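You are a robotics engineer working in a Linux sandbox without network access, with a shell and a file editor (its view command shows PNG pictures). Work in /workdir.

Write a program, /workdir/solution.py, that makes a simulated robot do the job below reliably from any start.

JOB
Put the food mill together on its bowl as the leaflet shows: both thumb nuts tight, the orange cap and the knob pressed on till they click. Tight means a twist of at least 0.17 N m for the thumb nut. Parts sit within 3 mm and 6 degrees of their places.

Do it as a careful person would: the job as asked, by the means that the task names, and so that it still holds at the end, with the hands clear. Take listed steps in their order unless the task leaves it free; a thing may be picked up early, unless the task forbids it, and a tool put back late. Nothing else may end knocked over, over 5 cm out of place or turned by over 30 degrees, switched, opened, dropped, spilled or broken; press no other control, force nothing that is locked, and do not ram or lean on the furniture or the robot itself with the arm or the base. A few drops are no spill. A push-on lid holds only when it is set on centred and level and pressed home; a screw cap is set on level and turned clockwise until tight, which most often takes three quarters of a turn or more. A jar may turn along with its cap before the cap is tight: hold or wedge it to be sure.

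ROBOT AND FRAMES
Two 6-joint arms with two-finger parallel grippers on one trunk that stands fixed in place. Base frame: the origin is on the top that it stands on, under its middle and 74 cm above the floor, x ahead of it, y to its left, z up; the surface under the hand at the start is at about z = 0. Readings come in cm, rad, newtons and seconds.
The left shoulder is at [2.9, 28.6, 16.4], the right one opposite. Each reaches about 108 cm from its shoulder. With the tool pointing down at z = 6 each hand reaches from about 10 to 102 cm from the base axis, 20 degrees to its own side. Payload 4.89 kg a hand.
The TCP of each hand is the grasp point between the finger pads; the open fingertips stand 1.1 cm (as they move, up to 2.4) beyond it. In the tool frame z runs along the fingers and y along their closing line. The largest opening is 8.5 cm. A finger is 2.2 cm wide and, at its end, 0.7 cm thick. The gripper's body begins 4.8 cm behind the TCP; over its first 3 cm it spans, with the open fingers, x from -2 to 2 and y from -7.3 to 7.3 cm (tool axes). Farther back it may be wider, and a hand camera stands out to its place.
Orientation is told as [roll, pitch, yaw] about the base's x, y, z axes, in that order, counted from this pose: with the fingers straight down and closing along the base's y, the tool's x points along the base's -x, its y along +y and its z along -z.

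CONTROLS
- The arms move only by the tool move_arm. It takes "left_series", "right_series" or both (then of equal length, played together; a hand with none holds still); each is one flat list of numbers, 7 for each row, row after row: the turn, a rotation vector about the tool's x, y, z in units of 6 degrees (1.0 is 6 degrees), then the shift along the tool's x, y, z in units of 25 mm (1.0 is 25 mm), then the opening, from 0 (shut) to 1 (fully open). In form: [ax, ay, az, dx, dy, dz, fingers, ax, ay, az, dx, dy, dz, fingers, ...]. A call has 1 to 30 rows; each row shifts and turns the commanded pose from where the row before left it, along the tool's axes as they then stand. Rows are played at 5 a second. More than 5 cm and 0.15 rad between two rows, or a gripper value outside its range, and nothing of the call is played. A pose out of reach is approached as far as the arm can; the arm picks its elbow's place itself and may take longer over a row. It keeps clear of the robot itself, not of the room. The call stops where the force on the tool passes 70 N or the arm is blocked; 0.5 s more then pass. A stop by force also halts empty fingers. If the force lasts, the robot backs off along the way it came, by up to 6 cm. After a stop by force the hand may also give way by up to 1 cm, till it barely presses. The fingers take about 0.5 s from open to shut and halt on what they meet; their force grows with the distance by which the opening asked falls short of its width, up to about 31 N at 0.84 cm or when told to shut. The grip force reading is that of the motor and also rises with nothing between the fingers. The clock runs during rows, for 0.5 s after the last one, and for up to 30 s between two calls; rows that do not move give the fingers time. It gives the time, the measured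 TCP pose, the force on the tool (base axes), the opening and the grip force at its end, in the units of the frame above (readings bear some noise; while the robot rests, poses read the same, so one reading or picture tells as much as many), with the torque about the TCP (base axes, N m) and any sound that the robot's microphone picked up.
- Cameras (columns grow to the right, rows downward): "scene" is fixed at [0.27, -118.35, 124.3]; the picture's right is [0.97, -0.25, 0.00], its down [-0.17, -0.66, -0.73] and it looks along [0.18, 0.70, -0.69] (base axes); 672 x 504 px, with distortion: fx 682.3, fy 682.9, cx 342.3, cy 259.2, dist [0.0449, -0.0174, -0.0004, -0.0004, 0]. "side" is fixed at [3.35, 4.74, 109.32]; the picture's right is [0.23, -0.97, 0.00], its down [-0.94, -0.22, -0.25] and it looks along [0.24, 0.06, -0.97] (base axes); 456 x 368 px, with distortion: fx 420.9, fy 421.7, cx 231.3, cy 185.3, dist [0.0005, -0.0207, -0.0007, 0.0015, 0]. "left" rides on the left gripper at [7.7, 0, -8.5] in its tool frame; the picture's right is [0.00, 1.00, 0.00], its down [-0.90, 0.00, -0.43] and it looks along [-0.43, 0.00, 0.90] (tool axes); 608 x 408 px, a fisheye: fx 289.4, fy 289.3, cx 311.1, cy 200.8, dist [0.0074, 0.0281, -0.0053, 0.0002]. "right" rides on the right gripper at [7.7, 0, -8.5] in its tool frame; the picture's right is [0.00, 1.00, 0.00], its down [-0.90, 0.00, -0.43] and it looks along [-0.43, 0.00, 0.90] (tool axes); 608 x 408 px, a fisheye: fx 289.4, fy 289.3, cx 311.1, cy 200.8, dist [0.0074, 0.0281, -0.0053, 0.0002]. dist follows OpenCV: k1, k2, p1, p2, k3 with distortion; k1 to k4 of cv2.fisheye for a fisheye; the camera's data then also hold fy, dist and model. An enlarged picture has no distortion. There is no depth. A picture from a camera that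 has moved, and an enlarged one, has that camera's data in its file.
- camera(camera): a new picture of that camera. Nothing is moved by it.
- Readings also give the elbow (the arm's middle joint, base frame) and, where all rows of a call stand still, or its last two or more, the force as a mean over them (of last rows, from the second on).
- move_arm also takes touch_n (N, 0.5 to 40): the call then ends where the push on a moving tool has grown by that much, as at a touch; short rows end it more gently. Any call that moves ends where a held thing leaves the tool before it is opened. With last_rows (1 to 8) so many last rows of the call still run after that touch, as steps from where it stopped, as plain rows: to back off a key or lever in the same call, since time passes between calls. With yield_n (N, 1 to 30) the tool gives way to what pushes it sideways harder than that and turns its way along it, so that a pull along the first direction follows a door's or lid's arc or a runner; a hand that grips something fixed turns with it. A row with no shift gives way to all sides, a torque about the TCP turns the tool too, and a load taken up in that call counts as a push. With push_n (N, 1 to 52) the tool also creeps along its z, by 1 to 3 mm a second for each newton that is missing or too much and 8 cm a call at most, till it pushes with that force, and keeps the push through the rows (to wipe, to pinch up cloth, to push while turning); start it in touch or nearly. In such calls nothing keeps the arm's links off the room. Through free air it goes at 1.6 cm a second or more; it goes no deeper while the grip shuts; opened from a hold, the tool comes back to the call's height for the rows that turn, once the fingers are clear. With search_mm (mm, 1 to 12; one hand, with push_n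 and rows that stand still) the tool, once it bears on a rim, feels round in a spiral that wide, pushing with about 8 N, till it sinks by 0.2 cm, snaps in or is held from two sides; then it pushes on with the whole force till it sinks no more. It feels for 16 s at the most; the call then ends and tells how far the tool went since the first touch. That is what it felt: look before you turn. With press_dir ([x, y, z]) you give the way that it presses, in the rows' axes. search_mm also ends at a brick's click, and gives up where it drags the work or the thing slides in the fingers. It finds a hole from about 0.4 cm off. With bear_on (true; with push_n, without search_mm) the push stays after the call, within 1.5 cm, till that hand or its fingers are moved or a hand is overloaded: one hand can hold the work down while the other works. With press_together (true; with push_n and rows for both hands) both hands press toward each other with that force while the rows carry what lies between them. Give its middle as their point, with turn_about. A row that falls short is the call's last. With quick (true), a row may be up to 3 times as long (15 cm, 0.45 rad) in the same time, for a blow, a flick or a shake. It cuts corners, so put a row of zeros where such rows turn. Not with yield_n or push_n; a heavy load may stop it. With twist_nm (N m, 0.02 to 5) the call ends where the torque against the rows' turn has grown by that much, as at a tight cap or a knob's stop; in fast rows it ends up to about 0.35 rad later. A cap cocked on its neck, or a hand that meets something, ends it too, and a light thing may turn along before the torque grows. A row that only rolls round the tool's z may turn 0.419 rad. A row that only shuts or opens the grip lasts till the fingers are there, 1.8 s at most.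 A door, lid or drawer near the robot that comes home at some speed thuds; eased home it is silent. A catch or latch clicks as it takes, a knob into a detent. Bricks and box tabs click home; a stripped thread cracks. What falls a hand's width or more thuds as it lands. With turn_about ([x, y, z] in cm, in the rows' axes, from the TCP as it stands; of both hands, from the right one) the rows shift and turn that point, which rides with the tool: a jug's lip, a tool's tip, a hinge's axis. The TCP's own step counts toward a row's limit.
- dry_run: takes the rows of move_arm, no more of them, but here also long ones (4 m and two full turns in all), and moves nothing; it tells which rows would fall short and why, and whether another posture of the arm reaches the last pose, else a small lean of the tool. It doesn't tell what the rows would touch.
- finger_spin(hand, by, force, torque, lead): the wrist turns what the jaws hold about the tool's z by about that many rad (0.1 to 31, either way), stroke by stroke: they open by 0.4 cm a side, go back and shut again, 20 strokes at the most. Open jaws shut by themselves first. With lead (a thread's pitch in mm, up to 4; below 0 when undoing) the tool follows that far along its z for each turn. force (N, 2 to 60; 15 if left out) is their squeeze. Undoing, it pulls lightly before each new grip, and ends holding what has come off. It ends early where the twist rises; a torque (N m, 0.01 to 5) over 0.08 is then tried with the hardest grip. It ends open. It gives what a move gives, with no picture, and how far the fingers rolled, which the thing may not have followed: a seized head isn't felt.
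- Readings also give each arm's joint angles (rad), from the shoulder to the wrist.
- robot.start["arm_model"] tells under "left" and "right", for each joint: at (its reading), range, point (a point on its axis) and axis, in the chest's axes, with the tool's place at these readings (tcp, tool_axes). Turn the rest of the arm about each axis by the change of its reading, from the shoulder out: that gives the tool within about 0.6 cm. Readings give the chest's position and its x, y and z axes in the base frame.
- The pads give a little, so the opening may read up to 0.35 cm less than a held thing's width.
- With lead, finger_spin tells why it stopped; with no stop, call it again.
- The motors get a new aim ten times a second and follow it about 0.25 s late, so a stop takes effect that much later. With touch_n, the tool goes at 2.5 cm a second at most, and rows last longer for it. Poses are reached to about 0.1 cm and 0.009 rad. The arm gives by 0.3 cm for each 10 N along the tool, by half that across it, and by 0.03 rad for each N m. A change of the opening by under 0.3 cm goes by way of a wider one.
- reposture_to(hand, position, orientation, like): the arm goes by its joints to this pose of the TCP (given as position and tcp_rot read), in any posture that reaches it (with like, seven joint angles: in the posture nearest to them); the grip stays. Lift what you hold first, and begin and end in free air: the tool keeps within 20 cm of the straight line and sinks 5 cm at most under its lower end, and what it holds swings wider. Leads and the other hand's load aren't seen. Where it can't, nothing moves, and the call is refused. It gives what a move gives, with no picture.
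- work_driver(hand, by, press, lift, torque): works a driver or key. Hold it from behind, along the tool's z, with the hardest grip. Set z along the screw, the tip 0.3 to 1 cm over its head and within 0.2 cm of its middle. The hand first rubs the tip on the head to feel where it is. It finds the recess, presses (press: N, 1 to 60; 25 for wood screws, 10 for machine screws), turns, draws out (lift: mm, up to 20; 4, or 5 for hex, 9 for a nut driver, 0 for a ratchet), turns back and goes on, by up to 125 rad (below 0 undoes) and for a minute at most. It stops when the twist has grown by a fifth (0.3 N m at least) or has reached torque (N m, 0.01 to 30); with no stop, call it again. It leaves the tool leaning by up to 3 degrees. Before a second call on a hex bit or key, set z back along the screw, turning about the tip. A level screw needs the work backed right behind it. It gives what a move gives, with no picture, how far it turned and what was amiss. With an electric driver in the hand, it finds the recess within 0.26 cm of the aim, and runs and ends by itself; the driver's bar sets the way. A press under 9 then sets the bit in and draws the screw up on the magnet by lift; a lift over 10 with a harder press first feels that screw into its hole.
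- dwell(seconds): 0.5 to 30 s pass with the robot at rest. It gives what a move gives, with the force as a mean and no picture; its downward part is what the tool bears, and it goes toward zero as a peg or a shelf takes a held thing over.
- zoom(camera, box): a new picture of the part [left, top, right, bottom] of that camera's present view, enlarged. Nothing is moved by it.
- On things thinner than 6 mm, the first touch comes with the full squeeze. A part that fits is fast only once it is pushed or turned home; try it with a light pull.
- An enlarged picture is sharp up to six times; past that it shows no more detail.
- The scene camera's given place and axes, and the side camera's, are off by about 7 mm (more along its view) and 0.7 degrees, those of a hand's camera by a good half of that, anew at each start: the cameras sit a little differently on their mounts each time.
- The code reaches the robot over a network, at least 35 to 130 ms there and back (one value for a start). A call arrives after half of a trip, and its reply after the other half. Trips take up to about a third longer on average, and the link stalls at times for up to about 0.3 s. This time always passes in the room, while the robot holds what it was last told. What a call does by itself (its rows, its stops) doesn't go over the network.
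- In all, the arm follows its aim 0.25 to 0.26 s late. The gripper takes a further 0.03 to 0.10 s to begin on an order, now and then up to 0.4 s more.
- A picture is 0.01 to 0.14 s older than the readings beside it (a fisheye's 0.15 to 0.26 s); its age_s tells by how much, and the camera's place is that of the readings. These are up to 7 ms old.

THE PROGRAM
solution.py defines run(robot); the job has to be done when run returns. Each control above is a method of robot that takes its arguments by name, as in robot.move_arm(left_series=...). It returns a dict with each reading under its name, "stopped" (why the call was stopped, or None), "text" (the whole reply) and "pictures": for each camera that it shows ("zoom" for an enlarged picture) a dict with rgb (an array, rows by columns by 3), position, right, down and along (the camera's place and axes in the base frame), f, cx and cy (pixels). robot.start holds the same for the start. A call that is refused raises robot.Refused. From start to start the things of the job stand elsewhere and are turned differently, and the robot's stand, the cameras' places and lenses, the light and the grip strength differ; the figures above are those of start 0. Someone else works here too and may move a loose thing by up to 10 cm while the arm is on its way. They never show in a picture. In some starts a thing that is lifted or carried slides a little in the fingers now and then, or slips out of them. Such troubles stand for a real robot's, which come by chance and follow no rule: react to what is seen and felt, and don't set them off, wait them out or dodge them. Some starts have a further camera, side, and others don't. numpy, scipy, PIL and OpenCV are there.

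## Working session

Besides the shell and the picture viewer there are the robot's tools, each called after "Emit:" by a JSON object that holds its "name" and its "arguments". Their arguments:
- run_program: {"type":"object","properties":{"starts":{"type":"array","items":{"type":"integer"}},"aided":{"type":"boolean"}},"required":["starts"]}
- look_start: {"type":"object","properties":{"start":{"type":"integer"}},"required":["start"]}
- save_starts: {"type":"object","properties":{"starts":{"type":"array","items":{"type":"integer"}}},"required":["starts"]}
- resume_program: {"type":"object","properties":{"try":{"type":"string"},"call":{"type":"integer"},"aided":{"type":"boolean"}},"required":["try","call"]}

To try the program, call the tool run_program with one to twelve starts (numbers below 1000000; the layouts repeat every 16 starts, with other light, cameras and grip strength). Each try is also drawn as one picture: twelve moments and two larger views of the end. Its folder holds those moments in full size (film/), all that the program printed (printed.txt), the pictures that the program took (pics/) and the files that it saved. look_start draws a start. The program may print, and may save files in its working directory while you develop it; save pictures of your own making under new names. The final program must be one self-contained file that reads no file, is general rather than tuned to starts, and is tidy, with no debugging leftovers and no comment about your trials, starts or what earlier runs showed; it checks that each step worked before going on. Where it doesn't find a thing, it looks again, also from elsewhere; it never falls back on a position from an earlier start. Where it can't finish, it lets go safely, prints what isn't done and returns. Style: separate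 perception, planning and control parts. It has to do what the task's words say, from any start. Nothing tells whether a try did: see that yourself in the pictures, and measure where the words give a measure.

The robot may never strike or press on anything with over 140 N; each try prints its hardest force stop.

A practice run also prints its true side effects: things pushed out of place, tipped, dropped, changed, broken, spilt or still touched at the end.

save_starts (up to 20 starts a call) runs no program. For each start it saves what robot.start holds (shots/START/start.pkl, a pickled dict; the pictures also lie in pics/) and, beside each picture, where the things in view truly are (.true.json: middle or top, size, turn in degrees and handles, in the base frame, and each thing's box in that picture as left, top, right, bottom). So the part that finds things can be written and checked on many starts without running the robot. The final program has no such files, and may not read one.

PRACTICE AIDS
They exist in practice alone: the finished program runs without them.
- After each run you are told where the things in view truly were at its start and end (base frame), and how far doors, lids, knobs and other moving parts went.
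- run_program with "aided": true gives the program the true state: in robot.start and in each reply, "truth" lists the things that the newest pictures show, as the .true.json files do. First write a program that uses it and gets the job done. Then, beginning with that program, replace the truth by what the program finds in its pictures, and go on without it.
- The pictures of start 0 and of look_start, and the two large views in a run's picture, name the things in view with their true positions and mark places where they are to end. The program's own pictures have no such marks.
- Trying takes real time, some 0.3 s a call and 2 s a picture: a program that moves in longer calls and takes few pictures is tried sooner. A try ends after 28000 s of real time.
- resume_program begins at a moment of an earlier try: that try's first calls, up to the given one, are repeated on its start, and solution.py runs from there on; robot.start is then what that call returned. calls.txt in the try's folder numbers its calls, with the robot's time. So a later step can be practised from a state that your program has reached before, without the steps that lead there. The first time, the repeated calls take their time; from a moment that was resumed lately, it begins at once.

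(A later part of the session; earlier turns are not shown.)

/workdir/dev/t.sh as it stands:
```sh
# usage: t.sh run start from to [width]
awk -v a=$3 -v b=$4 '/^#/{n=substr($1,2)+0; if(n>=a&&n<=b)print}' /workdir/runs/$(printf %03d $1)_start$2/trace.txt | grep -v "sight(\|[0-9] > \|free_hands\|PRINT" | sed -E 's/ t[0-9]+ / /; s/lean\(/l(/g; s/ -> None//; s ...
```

```bash
cd /workdir; cat src/s2_see.py | sed -n 150,491p
```

```text
        self.view = view
        eye = apply(inverse(frame), view.eye)
        spacing = max(3 / view.scale(apply(frame, mesh.middle)), 6 * np.ptp(mesh.edges) / count)
        edge, share = mesh.contour(eye, spacing)
        along = mesh.edges[edge, 1] - mesh.edges[edge, 0]
        points = mesh.edges[edge, 0] + share[:, None] * along
        world = apply(frame, points)
        sight = world.mean(0) - view.eye
        in_line = [other.triangles for other in others if np.linalg.norm(np.cross(other.middle - view.eye, unit(sight)))
                   < other.part.mesh.radius + mesh.radius]
        triangles = np.concatenate([apply(frame, mesh.triangles), view.screen, *in_line])
        pixels = view.project(world)
        shown = view.contains(pixels, 4) & (sample(view.past_arms, pixels) > 0.5) & ~hidden(view, world, triangles)
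        self.points, self.edge, self.share = points[shown], edge[shown], share[shown]
        ahead = view.project(apply(frame, self.points + 0.01 * unit(along[shown])))
        self.along = unit(ahead - self.pixels(frame))
        self.across = self.along[:, ::-1] * [1, -1]

    def pixels(self, frame):
        return self.view.project(apply(frame, self.points))

    def find_edges(self, frame, reach, weights, keep=4):
        """Looks across the contour for edges: their offsets in pixels and their strengths."""
        self.anchor = self.pixels(frame)
        offsets = np.arange(-reach - 2, reach + 3)
        pixels = (self.anchor[:, None, None] + offsets[:, None, None] * self.across[:, None, None]
                  + np.array([-2, 0, 2])[:, None] * self.along[:, None, None])
        profile = sample(self.view.tones, pixels).mean(2)
        slope = np.linalg.norm((profile[:, 2:] - profile[:, :-2]) * weights, axis=-1)
        left, middle, right = slope[:, :-2], slope[:, 1:-1], slope[:, 2:]
        peaks = np.where((middle >= left) & (middle > right), middle, 0)
        place = offsets[2:-2] + 0.5 * (left - right) / np.minimum(left - 2 * middle + right, -1e-9)
        best = np.argsort(-peaks, axis=1)[:, :keep]
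        strength = np.take_along_axis(peaks, best, 1)
        self.strength = strength ** 2 / (strength ** 2 + 0.07 ** 2)
        self.strength *= np.sqrt(strength / (strength.max(1, keepdims=True, initial=0) + 1e-9))
        self.found = np.where(strength > 0, np.take_along_axis(place, best, 1), 0)

    def offsets(self, frame):
        return ((self.pixels(frame) - self.anchor) * self.across).sum(1)

    def match(self, frame, width):
        """For each point, the miss to its likeliest edge and the weight that this deserves."""
        miss = self.found - self.offsets(frame)[:, None]
        weight = self.strength * np.exp(-0.5 * (miss / width) ** 2)
        best = weight.argmax(1)[:, None]
        return np.take_along_axis(miss, best, 1)[:, 0], np.take_along_axis(weight, best, 1)[:, 0]


def nudged(frame, step, basis):
    """The pose after a shift and a small turn, both given in the basis frame."""
    return basis @ shift(*step[:3]) @ turn(*step[3:6]) @ inverse(basis) @ frame


def track(part, placing, spread, views, reach, others=()):
    """Finds the parameters of `placing(parameters, view)` that lay the part's contours on edges.

    `spread` is their uncertainty about zero, `reach` is how far the edges are looked for,
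    and `others` are things that may hide some of it.
    Also returns, for each view, the share of the contour that was found.
    """
    spread = np.asarray(spread, float)
    step = np.zeros(len(spread))
    for span in (reach, reach / 2.5, 0.0):
        tracked = []
        for view in views:
            frame = placing(step, view)
            outline = Outline(part.mesh, frame, view, others)
            if len(outline.points) >= 8:
                window = max(5, int(span * view.scale(apply(frame, part.mesh.middle))))
                outline.find_edges(frame, window, (0.6, 2, 3) if part.tints[0] in ("green", "orange") else (1, 2, 2))
                slope = [outline.offsets(placing(step + probe, view)) / 1e-4 for probe in 1e-4 * np.eye(len(step))]
                tracked.append((outline, window, np.transpose(slope)))
        for narrowing in (0.7, 0.7, 0.5, 0.5, 0.35, 0.35, 0.3, 0.3):
            normal, pull = np.diag(spread ** -2.0), -step / spread ** 2
            for outline, window, slope in tracked:
                miss, weight = outline.match(placing(step, outline.view), narrowing * window)
                weight = weight * 25 / len(miss)
                normal += slope.T @ (slope * weight[:, None])
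                pull += slope.T @ (weight * miss)
            step = step + np.linalg.solve(normal, pull)
    shares = {o.view: o.match(placing(step, o.view), 2.0)[1].mean() for o, _, _ in tracked}
    return step, np.array([shares.get(view, 0.0) for view in views])


def fit_pose(part, guess, views, spread, reach=0.4, others=(), basis=None):
    """The part's pose in the views, and the share of its contour that each of them shows.

    The spread is along and about the axes of the basis, or else the base's, at the part's middle.
    """
    if basis is None:
        basis = pose(apply(guess, part.mesh.middle))
    step, shares = track(part, lambda step, _: nudged(guess, step, basis), spread, views, reach, others)
    return nudged(guess, step, basis), shares


def fit_best(part, guesses, views, spread, enough=0.7, **options):
    """The best of the fits from several guesses, the likeliest first, and its mean share."""
    best = None, -1.0
    for guess in (guess @ turn(z=phase) for guess in guesses for phase in part.phases):
        frame, shares = fit_pose(part, guess, views, spread, **options)
        if shares.mean() > best[1] + 0.03:
            best = frame, shares.mean()
        if best[1] > enough:
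            break
    return best


def which_way_round(part, frame, views, others):
    """The pose or the same end for end, whichever the contours and the ring on the part's underside speak for."""
    radius, middle = part.underside
    rim = replace(part, mesh=Mesh(rod(radius, 0, 0.01, sides=32)))
    options = []
    for guess in (frame, frame @ lying(2 * middle, np.pi)):
        option, shares = fit_pose(part, guess, views, [0.2, 0.2, 0.2, 0.03, 0.03, 0.03], 0.2, others)
        rings = fit_pose(rim, option, views, [0.03, 0.03, 0.05, 1e-3, 1e-3, 1e-3], 0.1, basis=option)[1]
        facing = np.maximum([unit(option[:3, 3] - view.eye) @ option[:3, 2] - 0.25 for view in views], 0)
        options.append((shares.mean() + facing @ (rings - 0.4), option))
    return options[1][1] if options[1][0] > options[0][0] + 0.03 else frame


def fit_mount(bowl, views):
    """Where the camera sits on the hand, where the bowl stands, and the share of its contour found."""
    def mount_at(step):
        return CAMERA_MOUNT @ shift(*step[:3]) @ turn(*step[3:6])

    best = None, None, -1.0
    for first in np.array([(0, 0, 0), *np.diag([0.5, 0.5, 0.7])[::-1], *np.diag([-0.5, -0.5, -0.7])[::-1]]):
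        offset = np.pad(first, (0, 3))

        def placing(step, view):
            camera = view.tool @ mount_at(offset + step[:6])
            return view.camera @ inverse(camera) @ shift(*step[6:]) @ bowl

        step, shares = track(BOWL, placing, [0.4, 0.4, 0.4, 0.01, 0.01, 0.01, 1, 1, 0.02], views, reach=1.0)
        if shares.mean() > best[2]:
            best = mount_at(offset + step[:6]), shift(*step[6:]) @ bowl, shares.mean()
        if best[2] > 0.7:
            break
    return best


class Search:
    """Finds parts by their colour and shape in those pixels of the views that nothing else explains."""

    UNKNOWN = 0.35  # the worth of a pixel that cannot be seen
    LEAST_SCORE = 0.45

    def __init__(self, views, room, known=(), floor=0.0, thorough=False):
        self.views, self.known, self.floor = views, [], floor
        self.enough = 1.0 if thorough else 0.6  # the score at which no other way to lie is tried
        self.open = {view: view.past_robot & room.bench_in(view) for view in views}
        for thing in known:
            self.explain(thing)

    def explain(self, thing):
        self.known.append(thing)
        for view in self.views if thing.part not in TRAYS else ():
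            covered = cv2.dilate(view.silhouette(thing.triangles), view.brush(0.8)) > 0
            self.open[view] &= ~(covered & view.tinted(thing.part))

    def seeds(self, part):
        """The middles of those patches of the part's colour that are large enough."""
        patches = []
        for view in self.views:
            mask = (view.tints[part.tints[0]] & self.open[view]).astype(np.uint8)
            mask = cv2.morphologyEx(mask, cv2.MORPH_OPEN, view.brush(0.45))
            _, _, stats, middles = cv2.connectedComponentsWithStats(mask)
            for count, point in zip(stats[1:, 4], view.on_level(middles[1:], part.mesh.cloud[:, 2].mean() + self.floor + part.level)):
                share = count / view.scale(point) ** 2 / part.mesh.radius ** 2
                if share > 0.12:
                    patches.append((abs(np.log(share / 1.5)), point))
        seeds = []
        for _, point in sorted(patches, key=lambda patch: patch[0]):
            if all(np.linalg.norm(point - seed) > 0.6 * part.mesh.radius for seed in seeds):
                seeds.append(point)
        return seeds[:20]

    def align(self, part, rest, seed, evidence):
        """Poses near the seed that lie in that way and cover the most of the part's colour.

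        There is one for each quarter turn, since a part can look much the same turned round.
        """
        x, y, z = apply(rest, part.mesh.landmarks).T
        step = part.mesh.radius / 7

        def best(place, offsets, yaws):
            trials = np.array(list(itertools.product(place[0] + offsets, place[1] + offsets, [part.level], yaws)))
            cos, sin = np.cos(trials[:, 3:]), np.sin(trials[:, 3:])
            points = np.stack([cos * x - sin * y, sin * x + cos * y, z + 0 * cos], -1) + trials[:, None, :3]
            worth = sum(sample(image, view.project(points), self.UNKNOWN).mean(1) for view, image in evidence)
            return trials[np.argmax(worth)]

        period = 2 * np.pi if np.sin(lean_of(rest)) > 0.3 else part.period * (part.period > 1)
        frames = []
        for yaws in np.array_split(np.arange(0, period + 0.01, 0.08), max(round(2 * period / np.pi), 1)):
            start = seed - apply(turn(z=yaws.mean()) @ rest, part.mesh.cloud.mean(0))
            place = best(start, np.arange(-5, 6) * step, yaws[::2])
            for fineness in (0.6, 0.3, 0.15):
                place = best(place, np.arange(-2, 3) * fineness * step, yaws)
            frames.append(upright(place[:3], place[3]) @ rest)
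        return frames

    def polish(self, part, frame, rest, views):
        """The pose that fits the contours while the part stays on the bench, and its score."""
        reach, spread = 0.3 + part.mesh.radius / 12, part.spread(frame)
        frame, shares = fit_pose(part, frame, views, spread, reach, self.known)
        level = frame[2, 3] - rest[2, 3]
        if not -0.15 < level < 0.6 + part.level:
            frame = shift(z=np.clip(level, 0, 0.3 + part.level) - level) @ frame
            frame, shares = fit_pose(part, frame, views, spread * [1, 1, 0.01, 1, 1, 1], reach, self.known)
        share = np.average(shares, weights=shares + 1e-9)
        if part is HOPPER:
            handle = apply(frame, HANDLE)
            share *= 0.6 + 0.4 * max(sample(view.tints["green"], view.project(handle), 0) for view in views)
        likelihood = 1.0 if lean_of(rest) < 0.1 else 0.85
        return likelihood * share * np.sqrt(max(self.agreement(part, frame, views), 0)), frame

    def agreement(self, part, frame, views):
        """How much more of the part's colour is inside its silhouettes than round them."""
        counts = np.zeros((2, 2))
        for view in views:
            inside = view.silhouette(apply(frame, part.mesh.triangles))
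            around = cv2.dilate(inside, view.brush(1.0 + 0.1 * part.mesh.radius)) - inside
            tinted = view.tinted(part)
            for count, area in zip(counts, (inside, around)):
                area = (area > 0) & self.open[view]
                count += np.array([tinted[area].sum(), area.sum()]) / view.scale(frame[:3, 3]) ** 2
        inside, around = counts[:, 0] / (counts[:, 1] + 0.1 * part.mesh.radius ** 2)
        return inside - around

    def showing(self, point, radius):
        """Up to four views that show the most of what is round the point."""
        probes = point + radius * np.concatenate([ring(0.7, 0, sides=8), [[0, 0, 0]]])
        shares = [sample(self.open[view], view.project(probes), 0).mean() for view in self.views]
        ranks = np.argsort([-share * view.scale(point) for share, view in zip(shares, self.views)])
        return [self.views[rank] for rank in ranks[:4] if shares[rank] > 0.25]

    def candidates(self, part, near):
        """Scored poses of the part, best first. Other ways to lie are tried if it is not found standing."""
        seeds = [seed for seed in self.seeds(part) if near is None or np.linalg.norm((seed - near)[:2]) < 15]
        images = {view: cv2.blur(np.where(self.open[view], view.tinted(part), self.UNKNOWN).astype(np.float32),
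                                 view.brush(0.1 * part.mesh.radius).shape) for view in self.views}
        found = []
        for seed in seeds:
            views = self.showing(seed, part.mesh.radius)
            here = [(0.0, None)]
            for rest in (np.eye(4), *part.other_rests) if views else ():
                rest = shift(z=self.floor) @ rest
                frames = self.align(part, rest, seed, [(view, images[view]) for view in views])
                rough = [self.agreement(part, frame, views) for frame in frames]
                here += [self.polish(part, frame, rest, views) for frame, agreement in zip(frames, rough)
                         if agreement > max(0.25, 0.75 * max(rough))]
                if not 0 < max(score for score, _ in here) < self.enough:
                    break
            found.append(max(here, key=lambda entry: entry[0]))
        return sorted((entry for entry in found if entry[0] > self.LEAST_SCORE), key=lambda entry: -entry[0])

    def find(self, things, near=None):
        """Gives each thing its likeliest pose, or None. Things that look alike share out the patches."""
        def looks(thing):
            return thing.part in TRAYS, -round(thing.part.mesh.radius / 1.3 - 0.4), thing.part.tints

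        for _, alike in itertools.groupby(sorted(things, key=looks), looks):
            alike = list(alike)
            options = {part: self.candidates(part, near)[:4] + [(0.0, None)] for part in {t.part for t in alike}}

            def worth(choice):
                places = [frame[:2, 3] for _, frame in choice if frame is not None]
                apart = all(np.linalg.norm(a - b) > 1.8 for a, b in itertools.combinations(places, 2))
                return apart * sum(score for score, _ in choice)

            for thing, (score, frame) in zip(alike, max(itertools.product(*(options[t.part] for t in alike)), key=worth)):
                thing.pose, thing.score = frame, score
                if frame is not None:
                    self.explain(thing)


class Room:
    """The fixed surroundings. Until they are measured, they are taken to be close."""

    SILL_DEPTH, SILL_HEIGHTS = 22.5, (35.0, 39.0)
    LEAFLET_SIZE, LEAFLET_LEAN = (42.0, 32.7), 0.625

    def __init__(self):
        self.back, self.left, self.right = 62.0, 62.0, -60.0
        self.clutter = 10.0  # how high things that are not yet found may stand
        self.leaflet = None  # the middle of its foot edge, with x pointing to the wall

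    def measure(self, views):
        """Finds the walls and the leaflet from where the bench's wood ends."""
        xs, ys = np.arange(0, 100, 0.5), np.arange(-60, 100, 0.5)
        cells = np.stack([*np.meshgrid(xs, ys), np.zeros((len(ys), len(xs)))], -1)
        wood = np.zeros(cells.shape[:2], np.uint8)
        for view in views:
            wooden = view.tints["wood"] & (view.tones[..., 0] > view.optics.wood[0] - 1.3)
            seen = sample(wooden & view.past_robot, view.project(cells), 0) > 0.5
            wood |= cv2.morphologyEx(seen.astype(np.uint8), cv2.MORPH_OPEN, np.ones((3, 3)))
        if wood.mean() < 0.1:
            raise Trouble("the bench is not in view")
        self.back = xs[wood.sum(0) > 16].max()
        self.left = ys[wood.sum(1) > 12].max()
        half = self.LEAFLET_SIZE[0] / 2
        front, sides = np.linspace(-half, half, 40), np.linspace(0, 10, 15)
        edge = np.array([(0, y, -1, 0) for y in front] + [(x, s * half, 0, s) for x in sides for s in (-1, 1)])
        trials = np.array(list(itertools.product(np.arange(self.back - 28, self.back - 14, 0.5),
                                                 np.arange(-25, 35, 0.5), np.radians(np.arange(-6, 7)))))
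        score = 0
        for outward, worth in ((0.6, 1), (1.8, 0.5), (-0.6, -2), (-3, -2)):
            points = (edge[:, :2] + outward * edge[:, 2:]) @ [1, 1j] * np.exp(1j * trials[:, 2:])
            points += trials[:, :1] + 1j * trials[:, 1:2]
            score += worth * sample(wood, 2 * np.stack([points.real - xs[0], points.imag - ys[0]], -1)).mean(1)
        x, y, yaw = trials[np.argmax(score)]
        self.leaflet = upright((x, y, 0), yaw)

    def bench_in(self, view):
        """The pixels whose rays reach the free part of the bench."""
        pixels = view.coarse_pixels
        x, y, _ = np.moveaxis(view.on_level(pixels, 0), -1, 0)
        free = (x > 0) & (x < self.back - 0.5) & (y < self.left - 0.5) & (y > -62) & ((x > 9) | (np.abs(y) > 6.5))
        face = inverse(self.leaflet @ turn(y=self.LEAFLET_LEAN))
        eye, rays = apply(face, view.eye), view.rays(pixels) @ face[:3, :3].T
        hit = eye - rays * eye[0] / np.maximum(rays[..., :1], 1e-6)
        free &= (np.abs(hit[..., 1]) > self.LEAFLET_SIZE[0] / 2 + 1.5) | (hit[..., 2] < -0.7)
        return view.enlarged(free)

    def boxes(self):
        """Frames with the lower and upper corners of the solid boxes in them."""
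        far, base = 300, np.eye(4)
        boxes = [(base, (-far, -far, -far), (far, far, self.clutter)),
                 (base, (self.back - 0.5, -far, 0), (far, far, far)),
                 (base, (-far, self.left - 1, 0), (far, far, far)),
                 (base, (-far, -far, 0), (far, self.right, 9)),
                 (base, (self.back - self.SILL_DEPTH, -far, self.SILL_HEIGHTS[0]), (far, far, self.SILL_HEIGHTS[1])),
                 (base, (-far, -6, 0), (9, 6, 11)), (base, (-far, -4, 0), (3, 4, far))]
        width, length = self.LEAFLET_SIZE
        if self.leaflet is None:
            foot, width = shift(x=self.back - self.SILL_DEPTH), far
        else:
            foot = self.leaflet
        face = foot @ turn(y=self.LEAFLET_LEAN)
        return boxes + [(face, (-0.3, -width / 2 - 0.5, 0), (20, width / 2 + 0.5, length + 0.5))]
```

```bash
cd /workdir; bash dev/t.sh 36 62 140 200 190 | tail -14; echo ...; bash dev/t.sh 36 62 310 460 190 | head -60; grep -n "^ *34[0-9]" runs/036_start62/calls.txt | cut -c1-200
```

```text
#146 watch_load(left) -> True w0.31 held [30.72 -4.58 10.58] l(-1.6 2.0) yaw 178.3 err[-0.29 0.03 0.02] dyaw3.3 tilt2.0
#148 refit(bowl,.) -> ([30.20 -4.56 0.00] l(0.0 0.0) yaw -0.0 0.17) bowl was [30.64 -4.37 0.00] l(0.0 0.0) yaw 0.0 err[8.74 0.33 0.00] dyaw-0.0 tilt0.0
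#148 ! line_up(left,[30.64 -4.37 5.20] l(-0.0 0.0) yaw 180.0) the bowl is no longer where it was
#148 ! put_on(hopper) the bowl is no longer where it was
#150 fd(3.30) -> True z6.80 F[-0.6 -0.1 -0.6] [16.05 12.12 0.06] l(-0.3 -0.3) yaw -149.8 
#152 set_down(left,.) 
#177 take_stock(.) room 74.0 62.5 -53.7
#181 follow_trays(left,hopper)  92.3 err[-0.00 0.09 -0.00] dyaw0.3 tilt0.0 |  -89.7 err[-0.01 0.00 -0.16] dyaw0.3 tilt0.0
#184 locate(left,hopper) -> . hopper [16.04 12.14 -0.02] l(0.0 0.0) yaw -153.2 err[-0.02 0.03 -0.06] dyaw-0.2 tilt0.0 sc0.76
#194 watch_load(left) -> True w0.48 held [15.95 12.21 2.99] l(0.1 -0.3) yaw -153.3 err[-0.10 0.08 0.07] dyaw-0.3 tilt1.0
#194 pick w0.48 held [15.95 12.21 2.99] l(0.1 -0.3) yaw -153.3 err[-0.10 0.08 0.07] dyaw-0.3 tilt1.0
#197 watch_load(left) -> True w0.48 held [22.10 -4.87 10.67] l(-0.9 0.2) yaw -178.5 err[-0.05 0.01 0.12] dyaw0.5 tilt1.0
#199 refit(bowl,.) -> ([21.84 -4.71 0.00] l(-0.0 -0.0) yaw 0.0 0.83) bowl was [21.84 -4.67 0.00] l(0.0 0.0) yaw 0.0 err[-0.06 0.03 0.00] dyaw-0.0 tilt0.0
#199 line_up [21.84 -4.67 5.20] l(0.0 0.0) yaw 180.0 w0.48 held [22.10 -4.87 10.67] l(-0.9 0.2) yaw -178.5 err[-0.05 0.01 0.12] dyaw0.5 tilt1.0
...
#311 fd(7.60) -> True z12.19 F[-0.2  0.4  0.4] [21.73 -4.80 8.58] l(-0.1 0.1) yaw 14.5 
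#311 insert w1.73 held [21.73 -4.80 8.58] l(-0.1 0.1) yaw 14.5 err[-0.08 0.00 -0.07] dyaw-0.0 tilt0.0
#321 inspect(right,sleeve) -> . sleeve [21.65 -4.82 8.59] l(0.1 -0.1) yaw 14.5 err[-0.05 -0.02 -0.06] dyaw-0.0 tilt0.0 sc0.72 | hopper [21.85 -4.70 5.20] l(0.0 0.0) yaw 179.8 err[-0.04 0.06 
#321 check(right,sleeve) d[0.111 0.011 0.002] r[0.09 -0.29 -165.02]
#321 put_on(sleeve) 
#324 follow_trays(right,bridge bar)  92.3 err[-0.00 0.09 -0.00] dyaw0.3 tilt0.0 |  -89.7 err[-0.01 0.00 -0.16] dyaw0.3 tilt0.0
#327 locate(right,bridge bar) -> . bridge bar [34.97 -28.02 1.29] l(0.0 0.0) yaw 90.3 err[-0.03 -0.02 -0.01] dyaw0.3 tilt0.0 sc0.94
#337 watch_load(right) -> True w2.39 held [34.97 -27.96 4.20] l(-0.0 0.4) yaw 90.3 err[-0.03 -0.05 0.00] dyaw0.3 tilt0.0
#337 pick w2.39 held [34.97 -27.96 4.20] l(-0.0 0.4) yaw 90.3 err[-0.03 -0.05 0.00] dyaw0.3 tilt0.0
#342 refit(hopper,.,0.05) -> ([21.91 -4.70 5.20] l(0.0 0.0) yaw 179.7 0.79) hopper was [21.85 -4.70 5.20] l(0.0 0.0) yaw 179.8 err[-0.04 0.06 -0.04] dyaw0.8 tilt0.0
#342 glance(left,(0 -6 6)) -> True hopper [21.91 -4.70 5.20] l(0.0 0.0) yaw 179.7 err[0.03 0.06 -0.04] dyaw0.7 tilt0.0 sc0.70
#344 ! hold_handle() the left arm fell short
#344 ! put_on(bridge bar) the left arm fell short
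#349 fd(3.30) -> True z2.40 F[-1.2 -0.6  0.7] [42.07 -10.01 0.42] l(0.0 -0.2) yaw 0.1 
#351 set_down(right,.) 
#428 take_stock(.) room 74.0 62.5 -53.7
#434 inspect(right) -> . hopper [21.86 -4.70 5.20] l(0.0 0.0) yaw 179.7 err[-0.01 0.06 -0.04] dyaw0.7 tilt0.0 sc0.71
#438 follow_trays(right,bridge bar)  92.3 err[-0.01 0.10 -0.00] dyaw0.3 tilt0.0 |  -89.7 err[-0.02 0.01 -0.16] dyaw0.3 tilt0.0
#441 locate(right,bridge bar) -> . bridge bar [42.06 -10.07 0.05] l(0.0 0.0) yaw -179.9 err[-0.04 -0.07 0.05] dyaw0.1 tilt0.0 sc0.83
#451 watch_load(right) -> True w2.40 held [42.12 -9.93 2.89] l(0.2 -0.1) yaw -180.0 err[0.02 -0.04 -0.01] dyaw0.0 tilt0.0
#451 pick w2.40 held [42.12 -9.93 2.89] l(0.2 -0.1) yaw -180.0 err[0.02 -0.04 -0.01] dyaw0.0 tilt0.0
#456 refit(hopper,.,0.05) -> ([21.93 -4.73 5.20] l(-0.0 0.0) yaw 179.7 0.80) hopper was [21.86 -4.70 5.20] l(0.0 0.0) yaw 179.7 err[-0.01 0.06 -0.04] dyaw0.7 tilt0.0
#456 glance(left,(0 -6 6)) -> True hopper [21.93 -4.73 5.20] l(0.0 0.0) yaw 179.7 err[0.05 0.03 -0.04] dyaw0.7 tilt0.0 sc0.71
#458 ! hold_handle() the left arm fell short
#458 ! put_on(bridge bar) the left arm fell short
340:340 616.2 s move_arm
341:341 617.3 s dwell
342:342 617.4 s zoom
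343:343 618.7 s move_arm
344:344 619.5 s move_arm
345:345 620.7 s move_arm
346:346 621.9 s move_arm
347:347 626.1 s move_arm
348:348 630.9 s move_arm
349:349 633.9 s move_arm
```

```bash
cd /workdir; cat src/s4_ctrl.py; sed -n 1,250p src/s3_plan.py
```

```text
# =============================================================================
# Control: moving, gripping, feeling and taking pictures
# =============================================================================

class Hand:
    """One arm with its gripper and camera. Each move starts from the measured pose."""

    def __init__(self, robot, side, sounds):
        self.robot, self.side, self.sounds = robot, side, sounds
        start = robot.start
        self.arm = Arm(np.add(start["chest position"], start["arm_model"][side]["point"][0]))
        self.lens = start["pictures"][side]
        self.optics = Optics()
        self.other = None
        self.opening = FULL_OPENING
        self.held = self.held_width = None
        self.held_at = None  # the held thing's pose in the tool frame
        self.taken = None  # a copy of the held thing as it was before it was picked up
        self.read(start)

    def read(self, reply):
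        rotation = Rotation.from_euler("xyz", reply[f"{self.side}_tcp_rot"]).as_matrix()
        self.pose = pose(reply[f"{self.side}_position"], rotation) @ FINGERS_DOWN
        self.width = reply[f"{self.side}_gripper_width"]

    def call(self, control, **arguments):
        """Calls one of the robot's controls and takes in what the reply tells."""
        try:
            reply = getattr(self.robot, control)(**arguments)
        except self.robot.Refused as refusal:
            raise Trouble(f"a call was refused: {refusal}") from refusal
        self.sounds += re.findall("snap|pop", str(reply.get("heard")))
        if "time" in reply:
            self.read(reply)
            self.other.read(reply)
            self.check_grip(reply)
            self.other.check_grip(reply)
        return reply

    def check_grip(self, reply):
        left_tool = f"({self.side} hand): the held thing left" in (reply.get("stopped") or "")
        if self.held and (left_tool or self.width < self.held_width / 2):
            thing, self.held = self.held, None
            raise Trouble(f"the {thing.part.name} slipped out of the fingers")

    @property
    def span(self):
        """How far apart the fingers are or are about to be."""
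        return max(self.opening, self.width)

    @property
    def load(self):
        """Points in the tool frame that have to be kept clear along with the hand."""
        if self.held:
            cloud = self.held.part.mesh.cloud
            points = apply(self.held_at, cloud[::len(cloud) // 200 + 1])
            return np.concatenate([points, points[::2] - SAG * self.pose[2, :3]])
        return finger_gap(self.span)

    @property
    def balls(self):
        return [group[0] for group in self.arm.balls(self.pose[None], self.span)[0]]

    def send(self, tools, **options):
        """One call that moves through the tool poses, with a row for each."""
        steps = [inverse(before) @ after for before, after in zip([self.pose, *tools], tools)]
        rows = [[*turn_vector(step) / np.radians(6), *step[:3, 3] / 2.5, self.opening / FULL_OPENING] for step in steps]
        return self.call("move_arm", **{f"{self.side}_series": np.ravel(rows).tolist()}, **options)

    def play(self, tools, **options):
        """Moves through the tool poses. Returns why the move was stopped, or None.

        Where the arm falls short, it goes back a little the way it came.
        """
        way = [self.pose, *tools]
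        for first in range(0, len(tools), 30):
            reply = self.send(tools[first:first + 30], **options)
            if any("out of reach" in key for key in reply):
                reached = np.argmin(np.abs(way - self.pose).sum((1, 2)))
                self.send(steps_between(self.pose, way[max(reached - 2, 0)], 2.0, 0.1))
                raise Trouble(f"the {self.side} arm fell short")
            if reply["stopped"]:
                return reply["stopped"]
        return None

    def line(self, goal, stride=2.0, **options):
        """Moves straight to the goal, by at most `stride` cm a row."""
        return self.play(steps_between(self.pose, goal, stride, 0.1), **options)

    def follow(self, corners):
        """Moves along a planned route, pausing at its corners."""
        stride = 3.0 if self.held else 4.4
        tools = steps_between(self.pose, self.arm.tools(corners[:1])[0], stride, 0.135)
        for first, second in zip(corners, corners[1:]):
            fine = self.arm.tools(between(first, second, 0.5))
            steps = [inverse(a) @ b for a, b in zip(fine, fine[1:])]
            pace = max(max(np.linalg.norm(s[:3, 3]) / stride, np.linalg.norm(turn_vector(s)) / 0.135) for s in steps)
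            count = int(pace * len(steps)) + 1
            tools += [*self.arm.tools(np.linspace(first, second, count + 1)[1:]), fine[-1]]
        if stopped := self.play(tools):
            raise Trouble(f"the {self.side} arm was stopped: {stopped}")

    def rest(self, seconds=0.5):
        self.call("dwell", seconds=seconds)

    def creep_to(self, goal, point=(0, 0, 2), steps=3):
        """Closes in on the goal along the tool's z so that a point of the tool is lined up.

        Every move ends a little off at random, so the sideways misses are averaged over the steps.
        """
        if np.linalg.norm(turn_vector(inverse(self.pose) @ goal)) > 0.008:
            turned = shift(*apply(self.pose, point) - apply(goal, point)) @ goal
            self.play([*steps_between(self.pose, turned, 1.0, 0.05), turned])
        for step in range(steps):
            miss = apply(goal, point) - apply(self.pose, point)
            gain = np.array([1 / (step + 1), 1 / (step + 1), 1 / (steps - step)])
            aim = shift(*gain * miss) @ self.pose
            self.play([*steps_between(self.pose, aim, 1.0, 0.05), aim])

    def feel_down(self, depth, touch=3.0, stride=0.3):
        """Goes down by that much at the most, and tells whether something was touched."""
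        return bool(self.line(shift(z=-depth) @ self.pose, stride, touch_n=touch))

    def press(self, force, tools=None, **options):
        """Pushes straight down with that force, standing still or going through the tool poses."""
        down = (-UP @ self.pose[:3, :3]).tolist()
        return self.play(tools or [self.pose] * 4, push_n=force, press_dir=down, **options)

    def spin(self, by, torque):
        """Turns a nut stroke by stroke, and tells whether the torque was reached."""
        reply = self.call("finger_spin", hand=self.side, by=by, force=15, lead=1.0, torque=torque)
        self.opening = self.width
        return "torque asked for" in (reply["stopped"] or "")

    def set_opening(self, width):
        self.opening = float(np.clip(width, 0, FULL_OPENING))
        self.play([self.pose] * 3)

    def look(self, point, radius, pause=0.5, at_load=False):
        """An enlarged picture of what lies within the radius of the point."""
        if pause:
            self.rest(pause)
        x, y, z = apply(inverse(self.pose @ self.optics.mount), point)
        lens = self.lens
        angle = np.arctan2(np.hypot(x, y), z)
        pixel = np.array([lens["cx"], lens["cy"]]) + lens["f"] * angle * unit(np.array([x, y]))
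        half = np.clip(lens["f"] * np.arctan2(radius, np.linalg.norm([x, y, z])), 40, 200)
        size = np.array(lens["rgb"].shape[1::-1]) - 1
        pixel = np.clip(pixel, half, size - half)
        box = np.round([*(pixel - half), *(pixel + half)]).astype(int).tolist()
        picture = self.call("zoom", camera=self.side, box=box)["pictures"]["zoom"]
        axes = Rotation.from_matrix(np.column_stack([picture[k] for k in ("right", "down", "along")]))
        tool = pose(self.pose[:3, 3], axes.as_matrix() @ CAMERA_MOUNT[:3, :3].T)
        arms = np.concatenate([*self.balls[:2], *self.other.balls])
        screen = [apply(tool, hand_mesh(self.width).triangles)]
        if self.held and not at_load:
            screen.append(apply(tool @ self.held_at, self.held.part.mesh.triangles))
        return View(picture, tool, self.optics, np.concatenate(screen), arms)


# =============================================================================
# Planning: kinematics, clearance, routes, viewpoints and grips
# =============================================================================

FULL_OPENING = 8.54
FINGERS_DOWN = turn(y=np.pi)


def fingertip(width):
    """How far the fingertips stand beyond the TCP at this opening."""
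    return 2.4 - 1.3 * ((width - 0.8) / 7.7) ** 2


def hand_balls(width):
    """Rows of x, y, z and radius that fill the hand, in the tool frame."""
    y, tip = width / 2, fingertip(width)
    half = [(x, y + 0.38, tip - 0.38, 0.38) for x in (-0.8, 0, 0.8)]
    half += [(x, y + 0.65, tip - z, 0.65) for x in (-0.5, 0.5) for z in (1.05, 1.9, 2.8, 3.7)]
    half += [(x, y + 1.0, tip - 5.5, 1.1) for x in (-1, 1)]
    half += [(0, y + 1.9, tip - 5.3, 1.4), (0, min(y + 3.2, 5.9), tip - 7, 1.7), (0, 4.6, -7.6, 2.6)]
    body = [(0, 0, -7.2, 2.6), (0, 0, -10, 4.6), (8.5, 0, -10.2, 3.4), (5.5, 0, -11.5, 2.8), (-4.7, 0, -10, 3.2)]
    return np.concatenate([half, np.multiply(half, [1, -1, 1, 1]), body])


def finger_gap(width):
    """Points that fill the room between the fingers, so that nothing is ever straddled."""
    return np.array(list(itertools.product([0], np.linspace(-0.5, 0.5, 9) * width, (fingertip(0) - 0.3, 0, -2, -4))))


def hand_mesh(width):
    """What the hand hides from its own camera."""
    y, tip = width / 2, fingertip(width)
    fingers = [((-1.15, 1.15), (y - 0.05, y + 0.85), (tip - 2, tip)),
               ((-1.15, 1.15), (y - 0.05, y + 1.4), (tip - 4.5, tip - 2)),
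               ((-1.9, 1.9), (y - 0.6, min(y + 3.4, 7.4)), (-8, tip - 4.3))]
    return Mesh(block((-1.7, 1.7), (-5, 5), (-9, -5.4)),
                *(block(xs, np.multiply(ys, side), zs) for xs, ys, zs in fingers for side in (-1, 1)))


def carried(tools, balls):
    """For each tool pose, where these balls of the tool frame are."""
    moved = np.tile(np.asarray(balls, float), (len(tools), 1, 1))
    moved[..., :3] = np.einsum("nij,nkj->nki", tools[:, :3, :3], moved[..., :3]) + tools[:, None, :3, 3]
    return moved


def as_balls(points, radius):
    return np.concatenate([points, np.full((*np.shape(points)[:-1], 1), radius)], -1)


class Arm:
    """One arm with its elbow up.

    A state holds the TCP's position, the level part of the tool's z and the last joint's angle,
    so that a straight line between two states never runs into that joint's limit.
    """

    UPPER, FORE, OFFSET, WRIST, TOOL = 42.5, 39.2, 13.4, 10.0, 24.2
    ROLL_LIMIT = 2.95

    def __init__(self, base):
        self.base = np.asarray(base, float)

    def skeleton(self, positions, axes):
        """The wrist's centre and link, the joints before it, and whether the arm reaches."""
        side = -np.sign(self.base[1])
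        centre = positions - self.TOOL * axes
        x, y, _ = (centre - self.base).T
        span = np.hypot(x, y)
        heading = np.arctan2(y, x) - side * np.arcsin(np.minimum(self.OFFSET / span, 1))
        ahead = np.stack([np.cos(heading), np.sin(heading), 0 * heading], 1)
        left = np.cross(UP, ahead)
        link = np.cross(axes, left)
        wrist = centre - self.WRIST * unit(link) - self.OFFSET * side * left
        out, height = ((wrist - self.base) * ahead).sum(1), wrist[:, 2] - self.base[2]
        reach = np.hypot(out, height)
        fold = (self.UPPER ** 2 + reach ** 2 - self.FORE ** 2) / (2 * self.UPPER * reach)
        rise = np.arctan2(height, out) + np.arccos(np.clip(fold, -1, 1))
        elbow = self.base + self.UPPER * (np.cos(rise)[:, None] * ahead + np.sin(rise)[:, None] * UP)
        reached = ((span > self.OFFSET + 4) & (reach > 16.2) & (reach < self.UPPER + self.FORE - 3)
                   & (rise < 2.9) & (np.linalg.norm(link, axis=1) > 0.4) & (axes[:, 2] < -0.3))
        return centre, unit(link), wrist, elbow, side * left, reached

    def states(self, tools):
        positions, axes = tools[:, :3, 3], tools[:, :3, 2]
        zero = -self.skeleton(positions, axes)[1]
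        x = tools[:, :3, 0]
        roll = np.arctan2((np.cross(zero, x) * axes).sum(1), (zero * x).sum(1))
        return np.column_stack([positions, axes[:, :2], roll])

    def tools(self, states):
        down = -np.sqrt(np.maximum(1 - (states[:, 3:5] ** 2).sum(1), 0))
        axes = unit(np.column_stack([states[:, 3:5], down]))
        zero = -self.skeleton(states[:, :3], axes)[1]
        x = np.cos(states[:, 5:]) * zero + np.sin(states[:, 5:]) * np.cross(axes, zero)
        tools = np.tile(np.eye(4), (len(states), 1, 1))
        tools[:, :3] = np.stack([x, np.cross(axes, x), axes, states[:, :3]], -1)
        return tools

    def balls(self, tools, width):
        """For each tool pose, balls that fill the upper arm, forearm, wrist and hand."""
        axes = tools[:, :3, 2]
        centre, link, wrist, elbow, inward, reached = self.skeleton(tools[:, :3, 3], axes)
        base = np.broadcast_to(self.base, elbow.shape)

        def chain(start, end, count, radius):
            return as_balls(np.linspace(start, end, count, axis=1), radius)

        upper = [chain(base - 12 * UP, base, 3, 7.0), chain(base, base + 15 * inward, 3, 6.5),
                 chain(base + 13.8 * inward, elbow + 13.8 * inward, 10, 5.0),
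                 chain(elbow, elbow + 15 * inward, 3, 6.5)]
        fore = [chain(elbow, wrist, 9, 4.5)]
        joint = [chain(wrist - 2 * inward, wrist + 13 * inward, 4, 4.6),
                 chain(centre - 12 * link, centre, 4, 4.6), chain(centre - 2 * axes, centre + 11 * axes, 4, 4.6)]
        reached &= np.abs(self.states(tools)[:, 5]) < self.ROLL_LIMIT
        groups = [np.concatenate(group, 1) for group in (upper, fore, joint)]
        return [*groups, carried(tools, hand_balls(width))], reached

    def all_balls(self, tool, width):
        return np.concatenate(self.balls(tool[None], width)[0], 1)[0]


def ball_gaps(first, second):
    apart = np.linalg.norm(first[:, :, None, :3] - second[:, None, :, :3], axis=-1)
    return (apart - first[:, :, None, 3] - second[:, None, :, 3]).min((1, 2))


class Space:
    """Tells how clear one arm is of the room, the things, the other arm and itself."""

    AMPLE = 3.0
    FINGER_ZONE = [(0, y, z, 3.4) for y in (-2.4, 2.4) for z in (1.5, -2.5)]  # which the robot keeps clear of itself

    def __init__(self, arm, room, things, other_arm, variety=0.0):
        self.arm, self.room, self.things, self.other_arm, self.variety = arm, room, things, other_arm, variety
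        self.boxes = room.boxes()
        clouds = [apply(thing.pose, thing.part.mesh.cloud) for thing in things]
        self.tree = cKDTree(np.concatenate([[-UP], *clouds]), balanced_tree=False, compact_nodes=False)

    def beside(self, other_arm):
        """The same space with the other arm elsewhere."""
        space = copy.copy(self)
        space.other_arm = other_arm
        return space

    def without(self, thing):
        return Space(self.arm, self.room, [other for other in self.things if other is not thing], self.other_arm)

    def varied(self, costs):
        """The costs with some chance added, so that a second attempt differs from the first."""
        return costs + self.variety * RANDOM.random(np.shape(costs))

    def gaps_of(self, balls):
        """The clearance of each ball from the room and the things."""
        centres, radii = balls[..., :3], balls[..., 3]
        gaps = np.full(radii.shape, self.AMPLE)
        for frame, low, high in self.boxes:
            local = apply(inverse(frame), centres)
            beyond = np.maximum(low - local, local - high)
            outside = np.linalg.norm(np.maximum(beyond, 0), axis=-1) + np.minimum(beyond.max(-1), 0)
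            gaps = np.minimum(gaps, outside - radii)
        for chosen in (radii <= 1.5, radii > 1.5):
            near = chosen & (centres[..., 2] - radii < self.tree.maxes[2] + self.AMPLE)
            if near.any():
                distances = self.tree.query(centres[near], distance_upper_bound=radii[near].max() + self.AMPLE)[0]
                gaps[near] = np.minimum(gaps[near], distances - radii[near])
        return gaps

    def gaps(self, tools, width, load=None):
        """The clearance at each tool pose, given points of what the hand holds in the tool frame."""
        tools = np.reshape(tools, (-1, 4, 4))
        (upper, fore, joint, hand), reached = self.arm.balls(tools, width)
        bulk = np.concatenate([joint, hand[:, hand[0, :, 3] > 1.2], hand[:, :1]], 1)
        if load is not None:
            points = carried(tools, as_balls(load, 0.2))
            hand, bulk = np.concatenate([hand, points], 1), np.concatenate([bulk, points[:, ::8]], 1)
        wide = np.concatenate([bulk, carried(tools, self.FINGER_ZONE)], 1)
        gaps = [self.gaps_of(np.concatenate([upper[:, 9:], fore, joint], 1)).min(1) - 0.5,
                self.gaps_of(hand).min(1),
                ball_gaps(wide, upper) - 1, ball_gaps(wide[:, joint.shape[1]:], fore) - 1,
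                ball_gaps(np.concatenate([upper[:, -6:], fore, bulk], 1), self.other_arm[None]) - 2]
        return np.where(reached, np.min(gaps, 0), -self.AMPLE)


STATE_SCALE = np.array([1, 1, 1, 25, 25, 8])
STATE_RANGE = [0, -50, 4, -0.8, -0.8, -2.9], [55, 50, 36, 0.8, 0.8, 2.9]
CRUISING_HEIGHT = 14.0


def state_distance(first, second):
    return np.linalg.norm((second - first) * STATE_SCALE, axis=-1)


def between(first, second, spacing):
    return np.linspace(first, second, int(state_distance(first, second) / spacing) + 2)


def shortest_way(ends, nodes, clear):
    """The corners of the best clear way between the ends by way of the nodes, or None. Low travel costs more."""
    nodes = np.concatenate([ends, nodes[clear(nodes)]])
    shortfall = np.maximum(CRUISING_HEIGHT - nodes[:, 2], 0)
    level = np.linalg.norm(nodes[:, None, :2] - nodes[:, :2], axis=-1)
    costs = state_distance(nodes[:, None], nodes) + 3 + level * (shortfall[:, None] + shortfall) / 12
    checked = set()
    for _ in range(250):
        before = dijkstra(costs, indices=1, return_predecessors=True)[1]
        if before[0] < 0:
            break
        path = [0]
        while path[-1] != 1:
            path.append(before[path[-1]])
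        for a, b in zip(path, path[1:]):
            if (a, b) not in checked and not clear(between(nodes[a], nodes[b], 1.2)).all():
                costs[a, b] = costs[b, a] = np.inf
                break
            checked.add((a, b))
        else:
            return nodes[path]
    return None


def explore(ends, clear):
    """Grows a tree of short steps from each end, and returns the nodes of the first way that joins them."""
    def nearest(tree, state):
        return tree[np.argmin(state_distance(np.array([way[-1] for way in tree]), state))]

    trees = [[[end]] for end in ends]
    for _ in range(1200):
        own, other = trees = trees[::-1]
        aim = RANDOM.uniform(*STATE_RANGE)
        way = nearest(own, aim)
        node = way[-1] + (aim - way[-1]) * min(RANDOM.uniform(2, 8) / state_distance(way[-1], aim), 1)
        if clear(between(way[-1], node, 1.2)).all():
            own.append([*way, node])
            facing = nearest(other, node)
            if clear(between(node, facing[-1], 1.2)).all():
                return np.array([*way, node, *facing])
    return ends


def plan_route(space, start, goal, width, load):
    """The corner states of a clear way between two tool poses, with as wide a margin as can be had."""
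    ends = space.arm.states(np.array([start, goal]))
    ends[:, 5] = np.clip(ends[:, 5], 0.01 - Arm.ROLL_LIMIT, Arm.ROLL_LIMIT - 0.01)
    end_gaps = space.gaps(space.arm.tools(ends), width, load)
    if end_gaps[1] < 0:
        raise Trouble("there is no room for the arm where it is to go")
```

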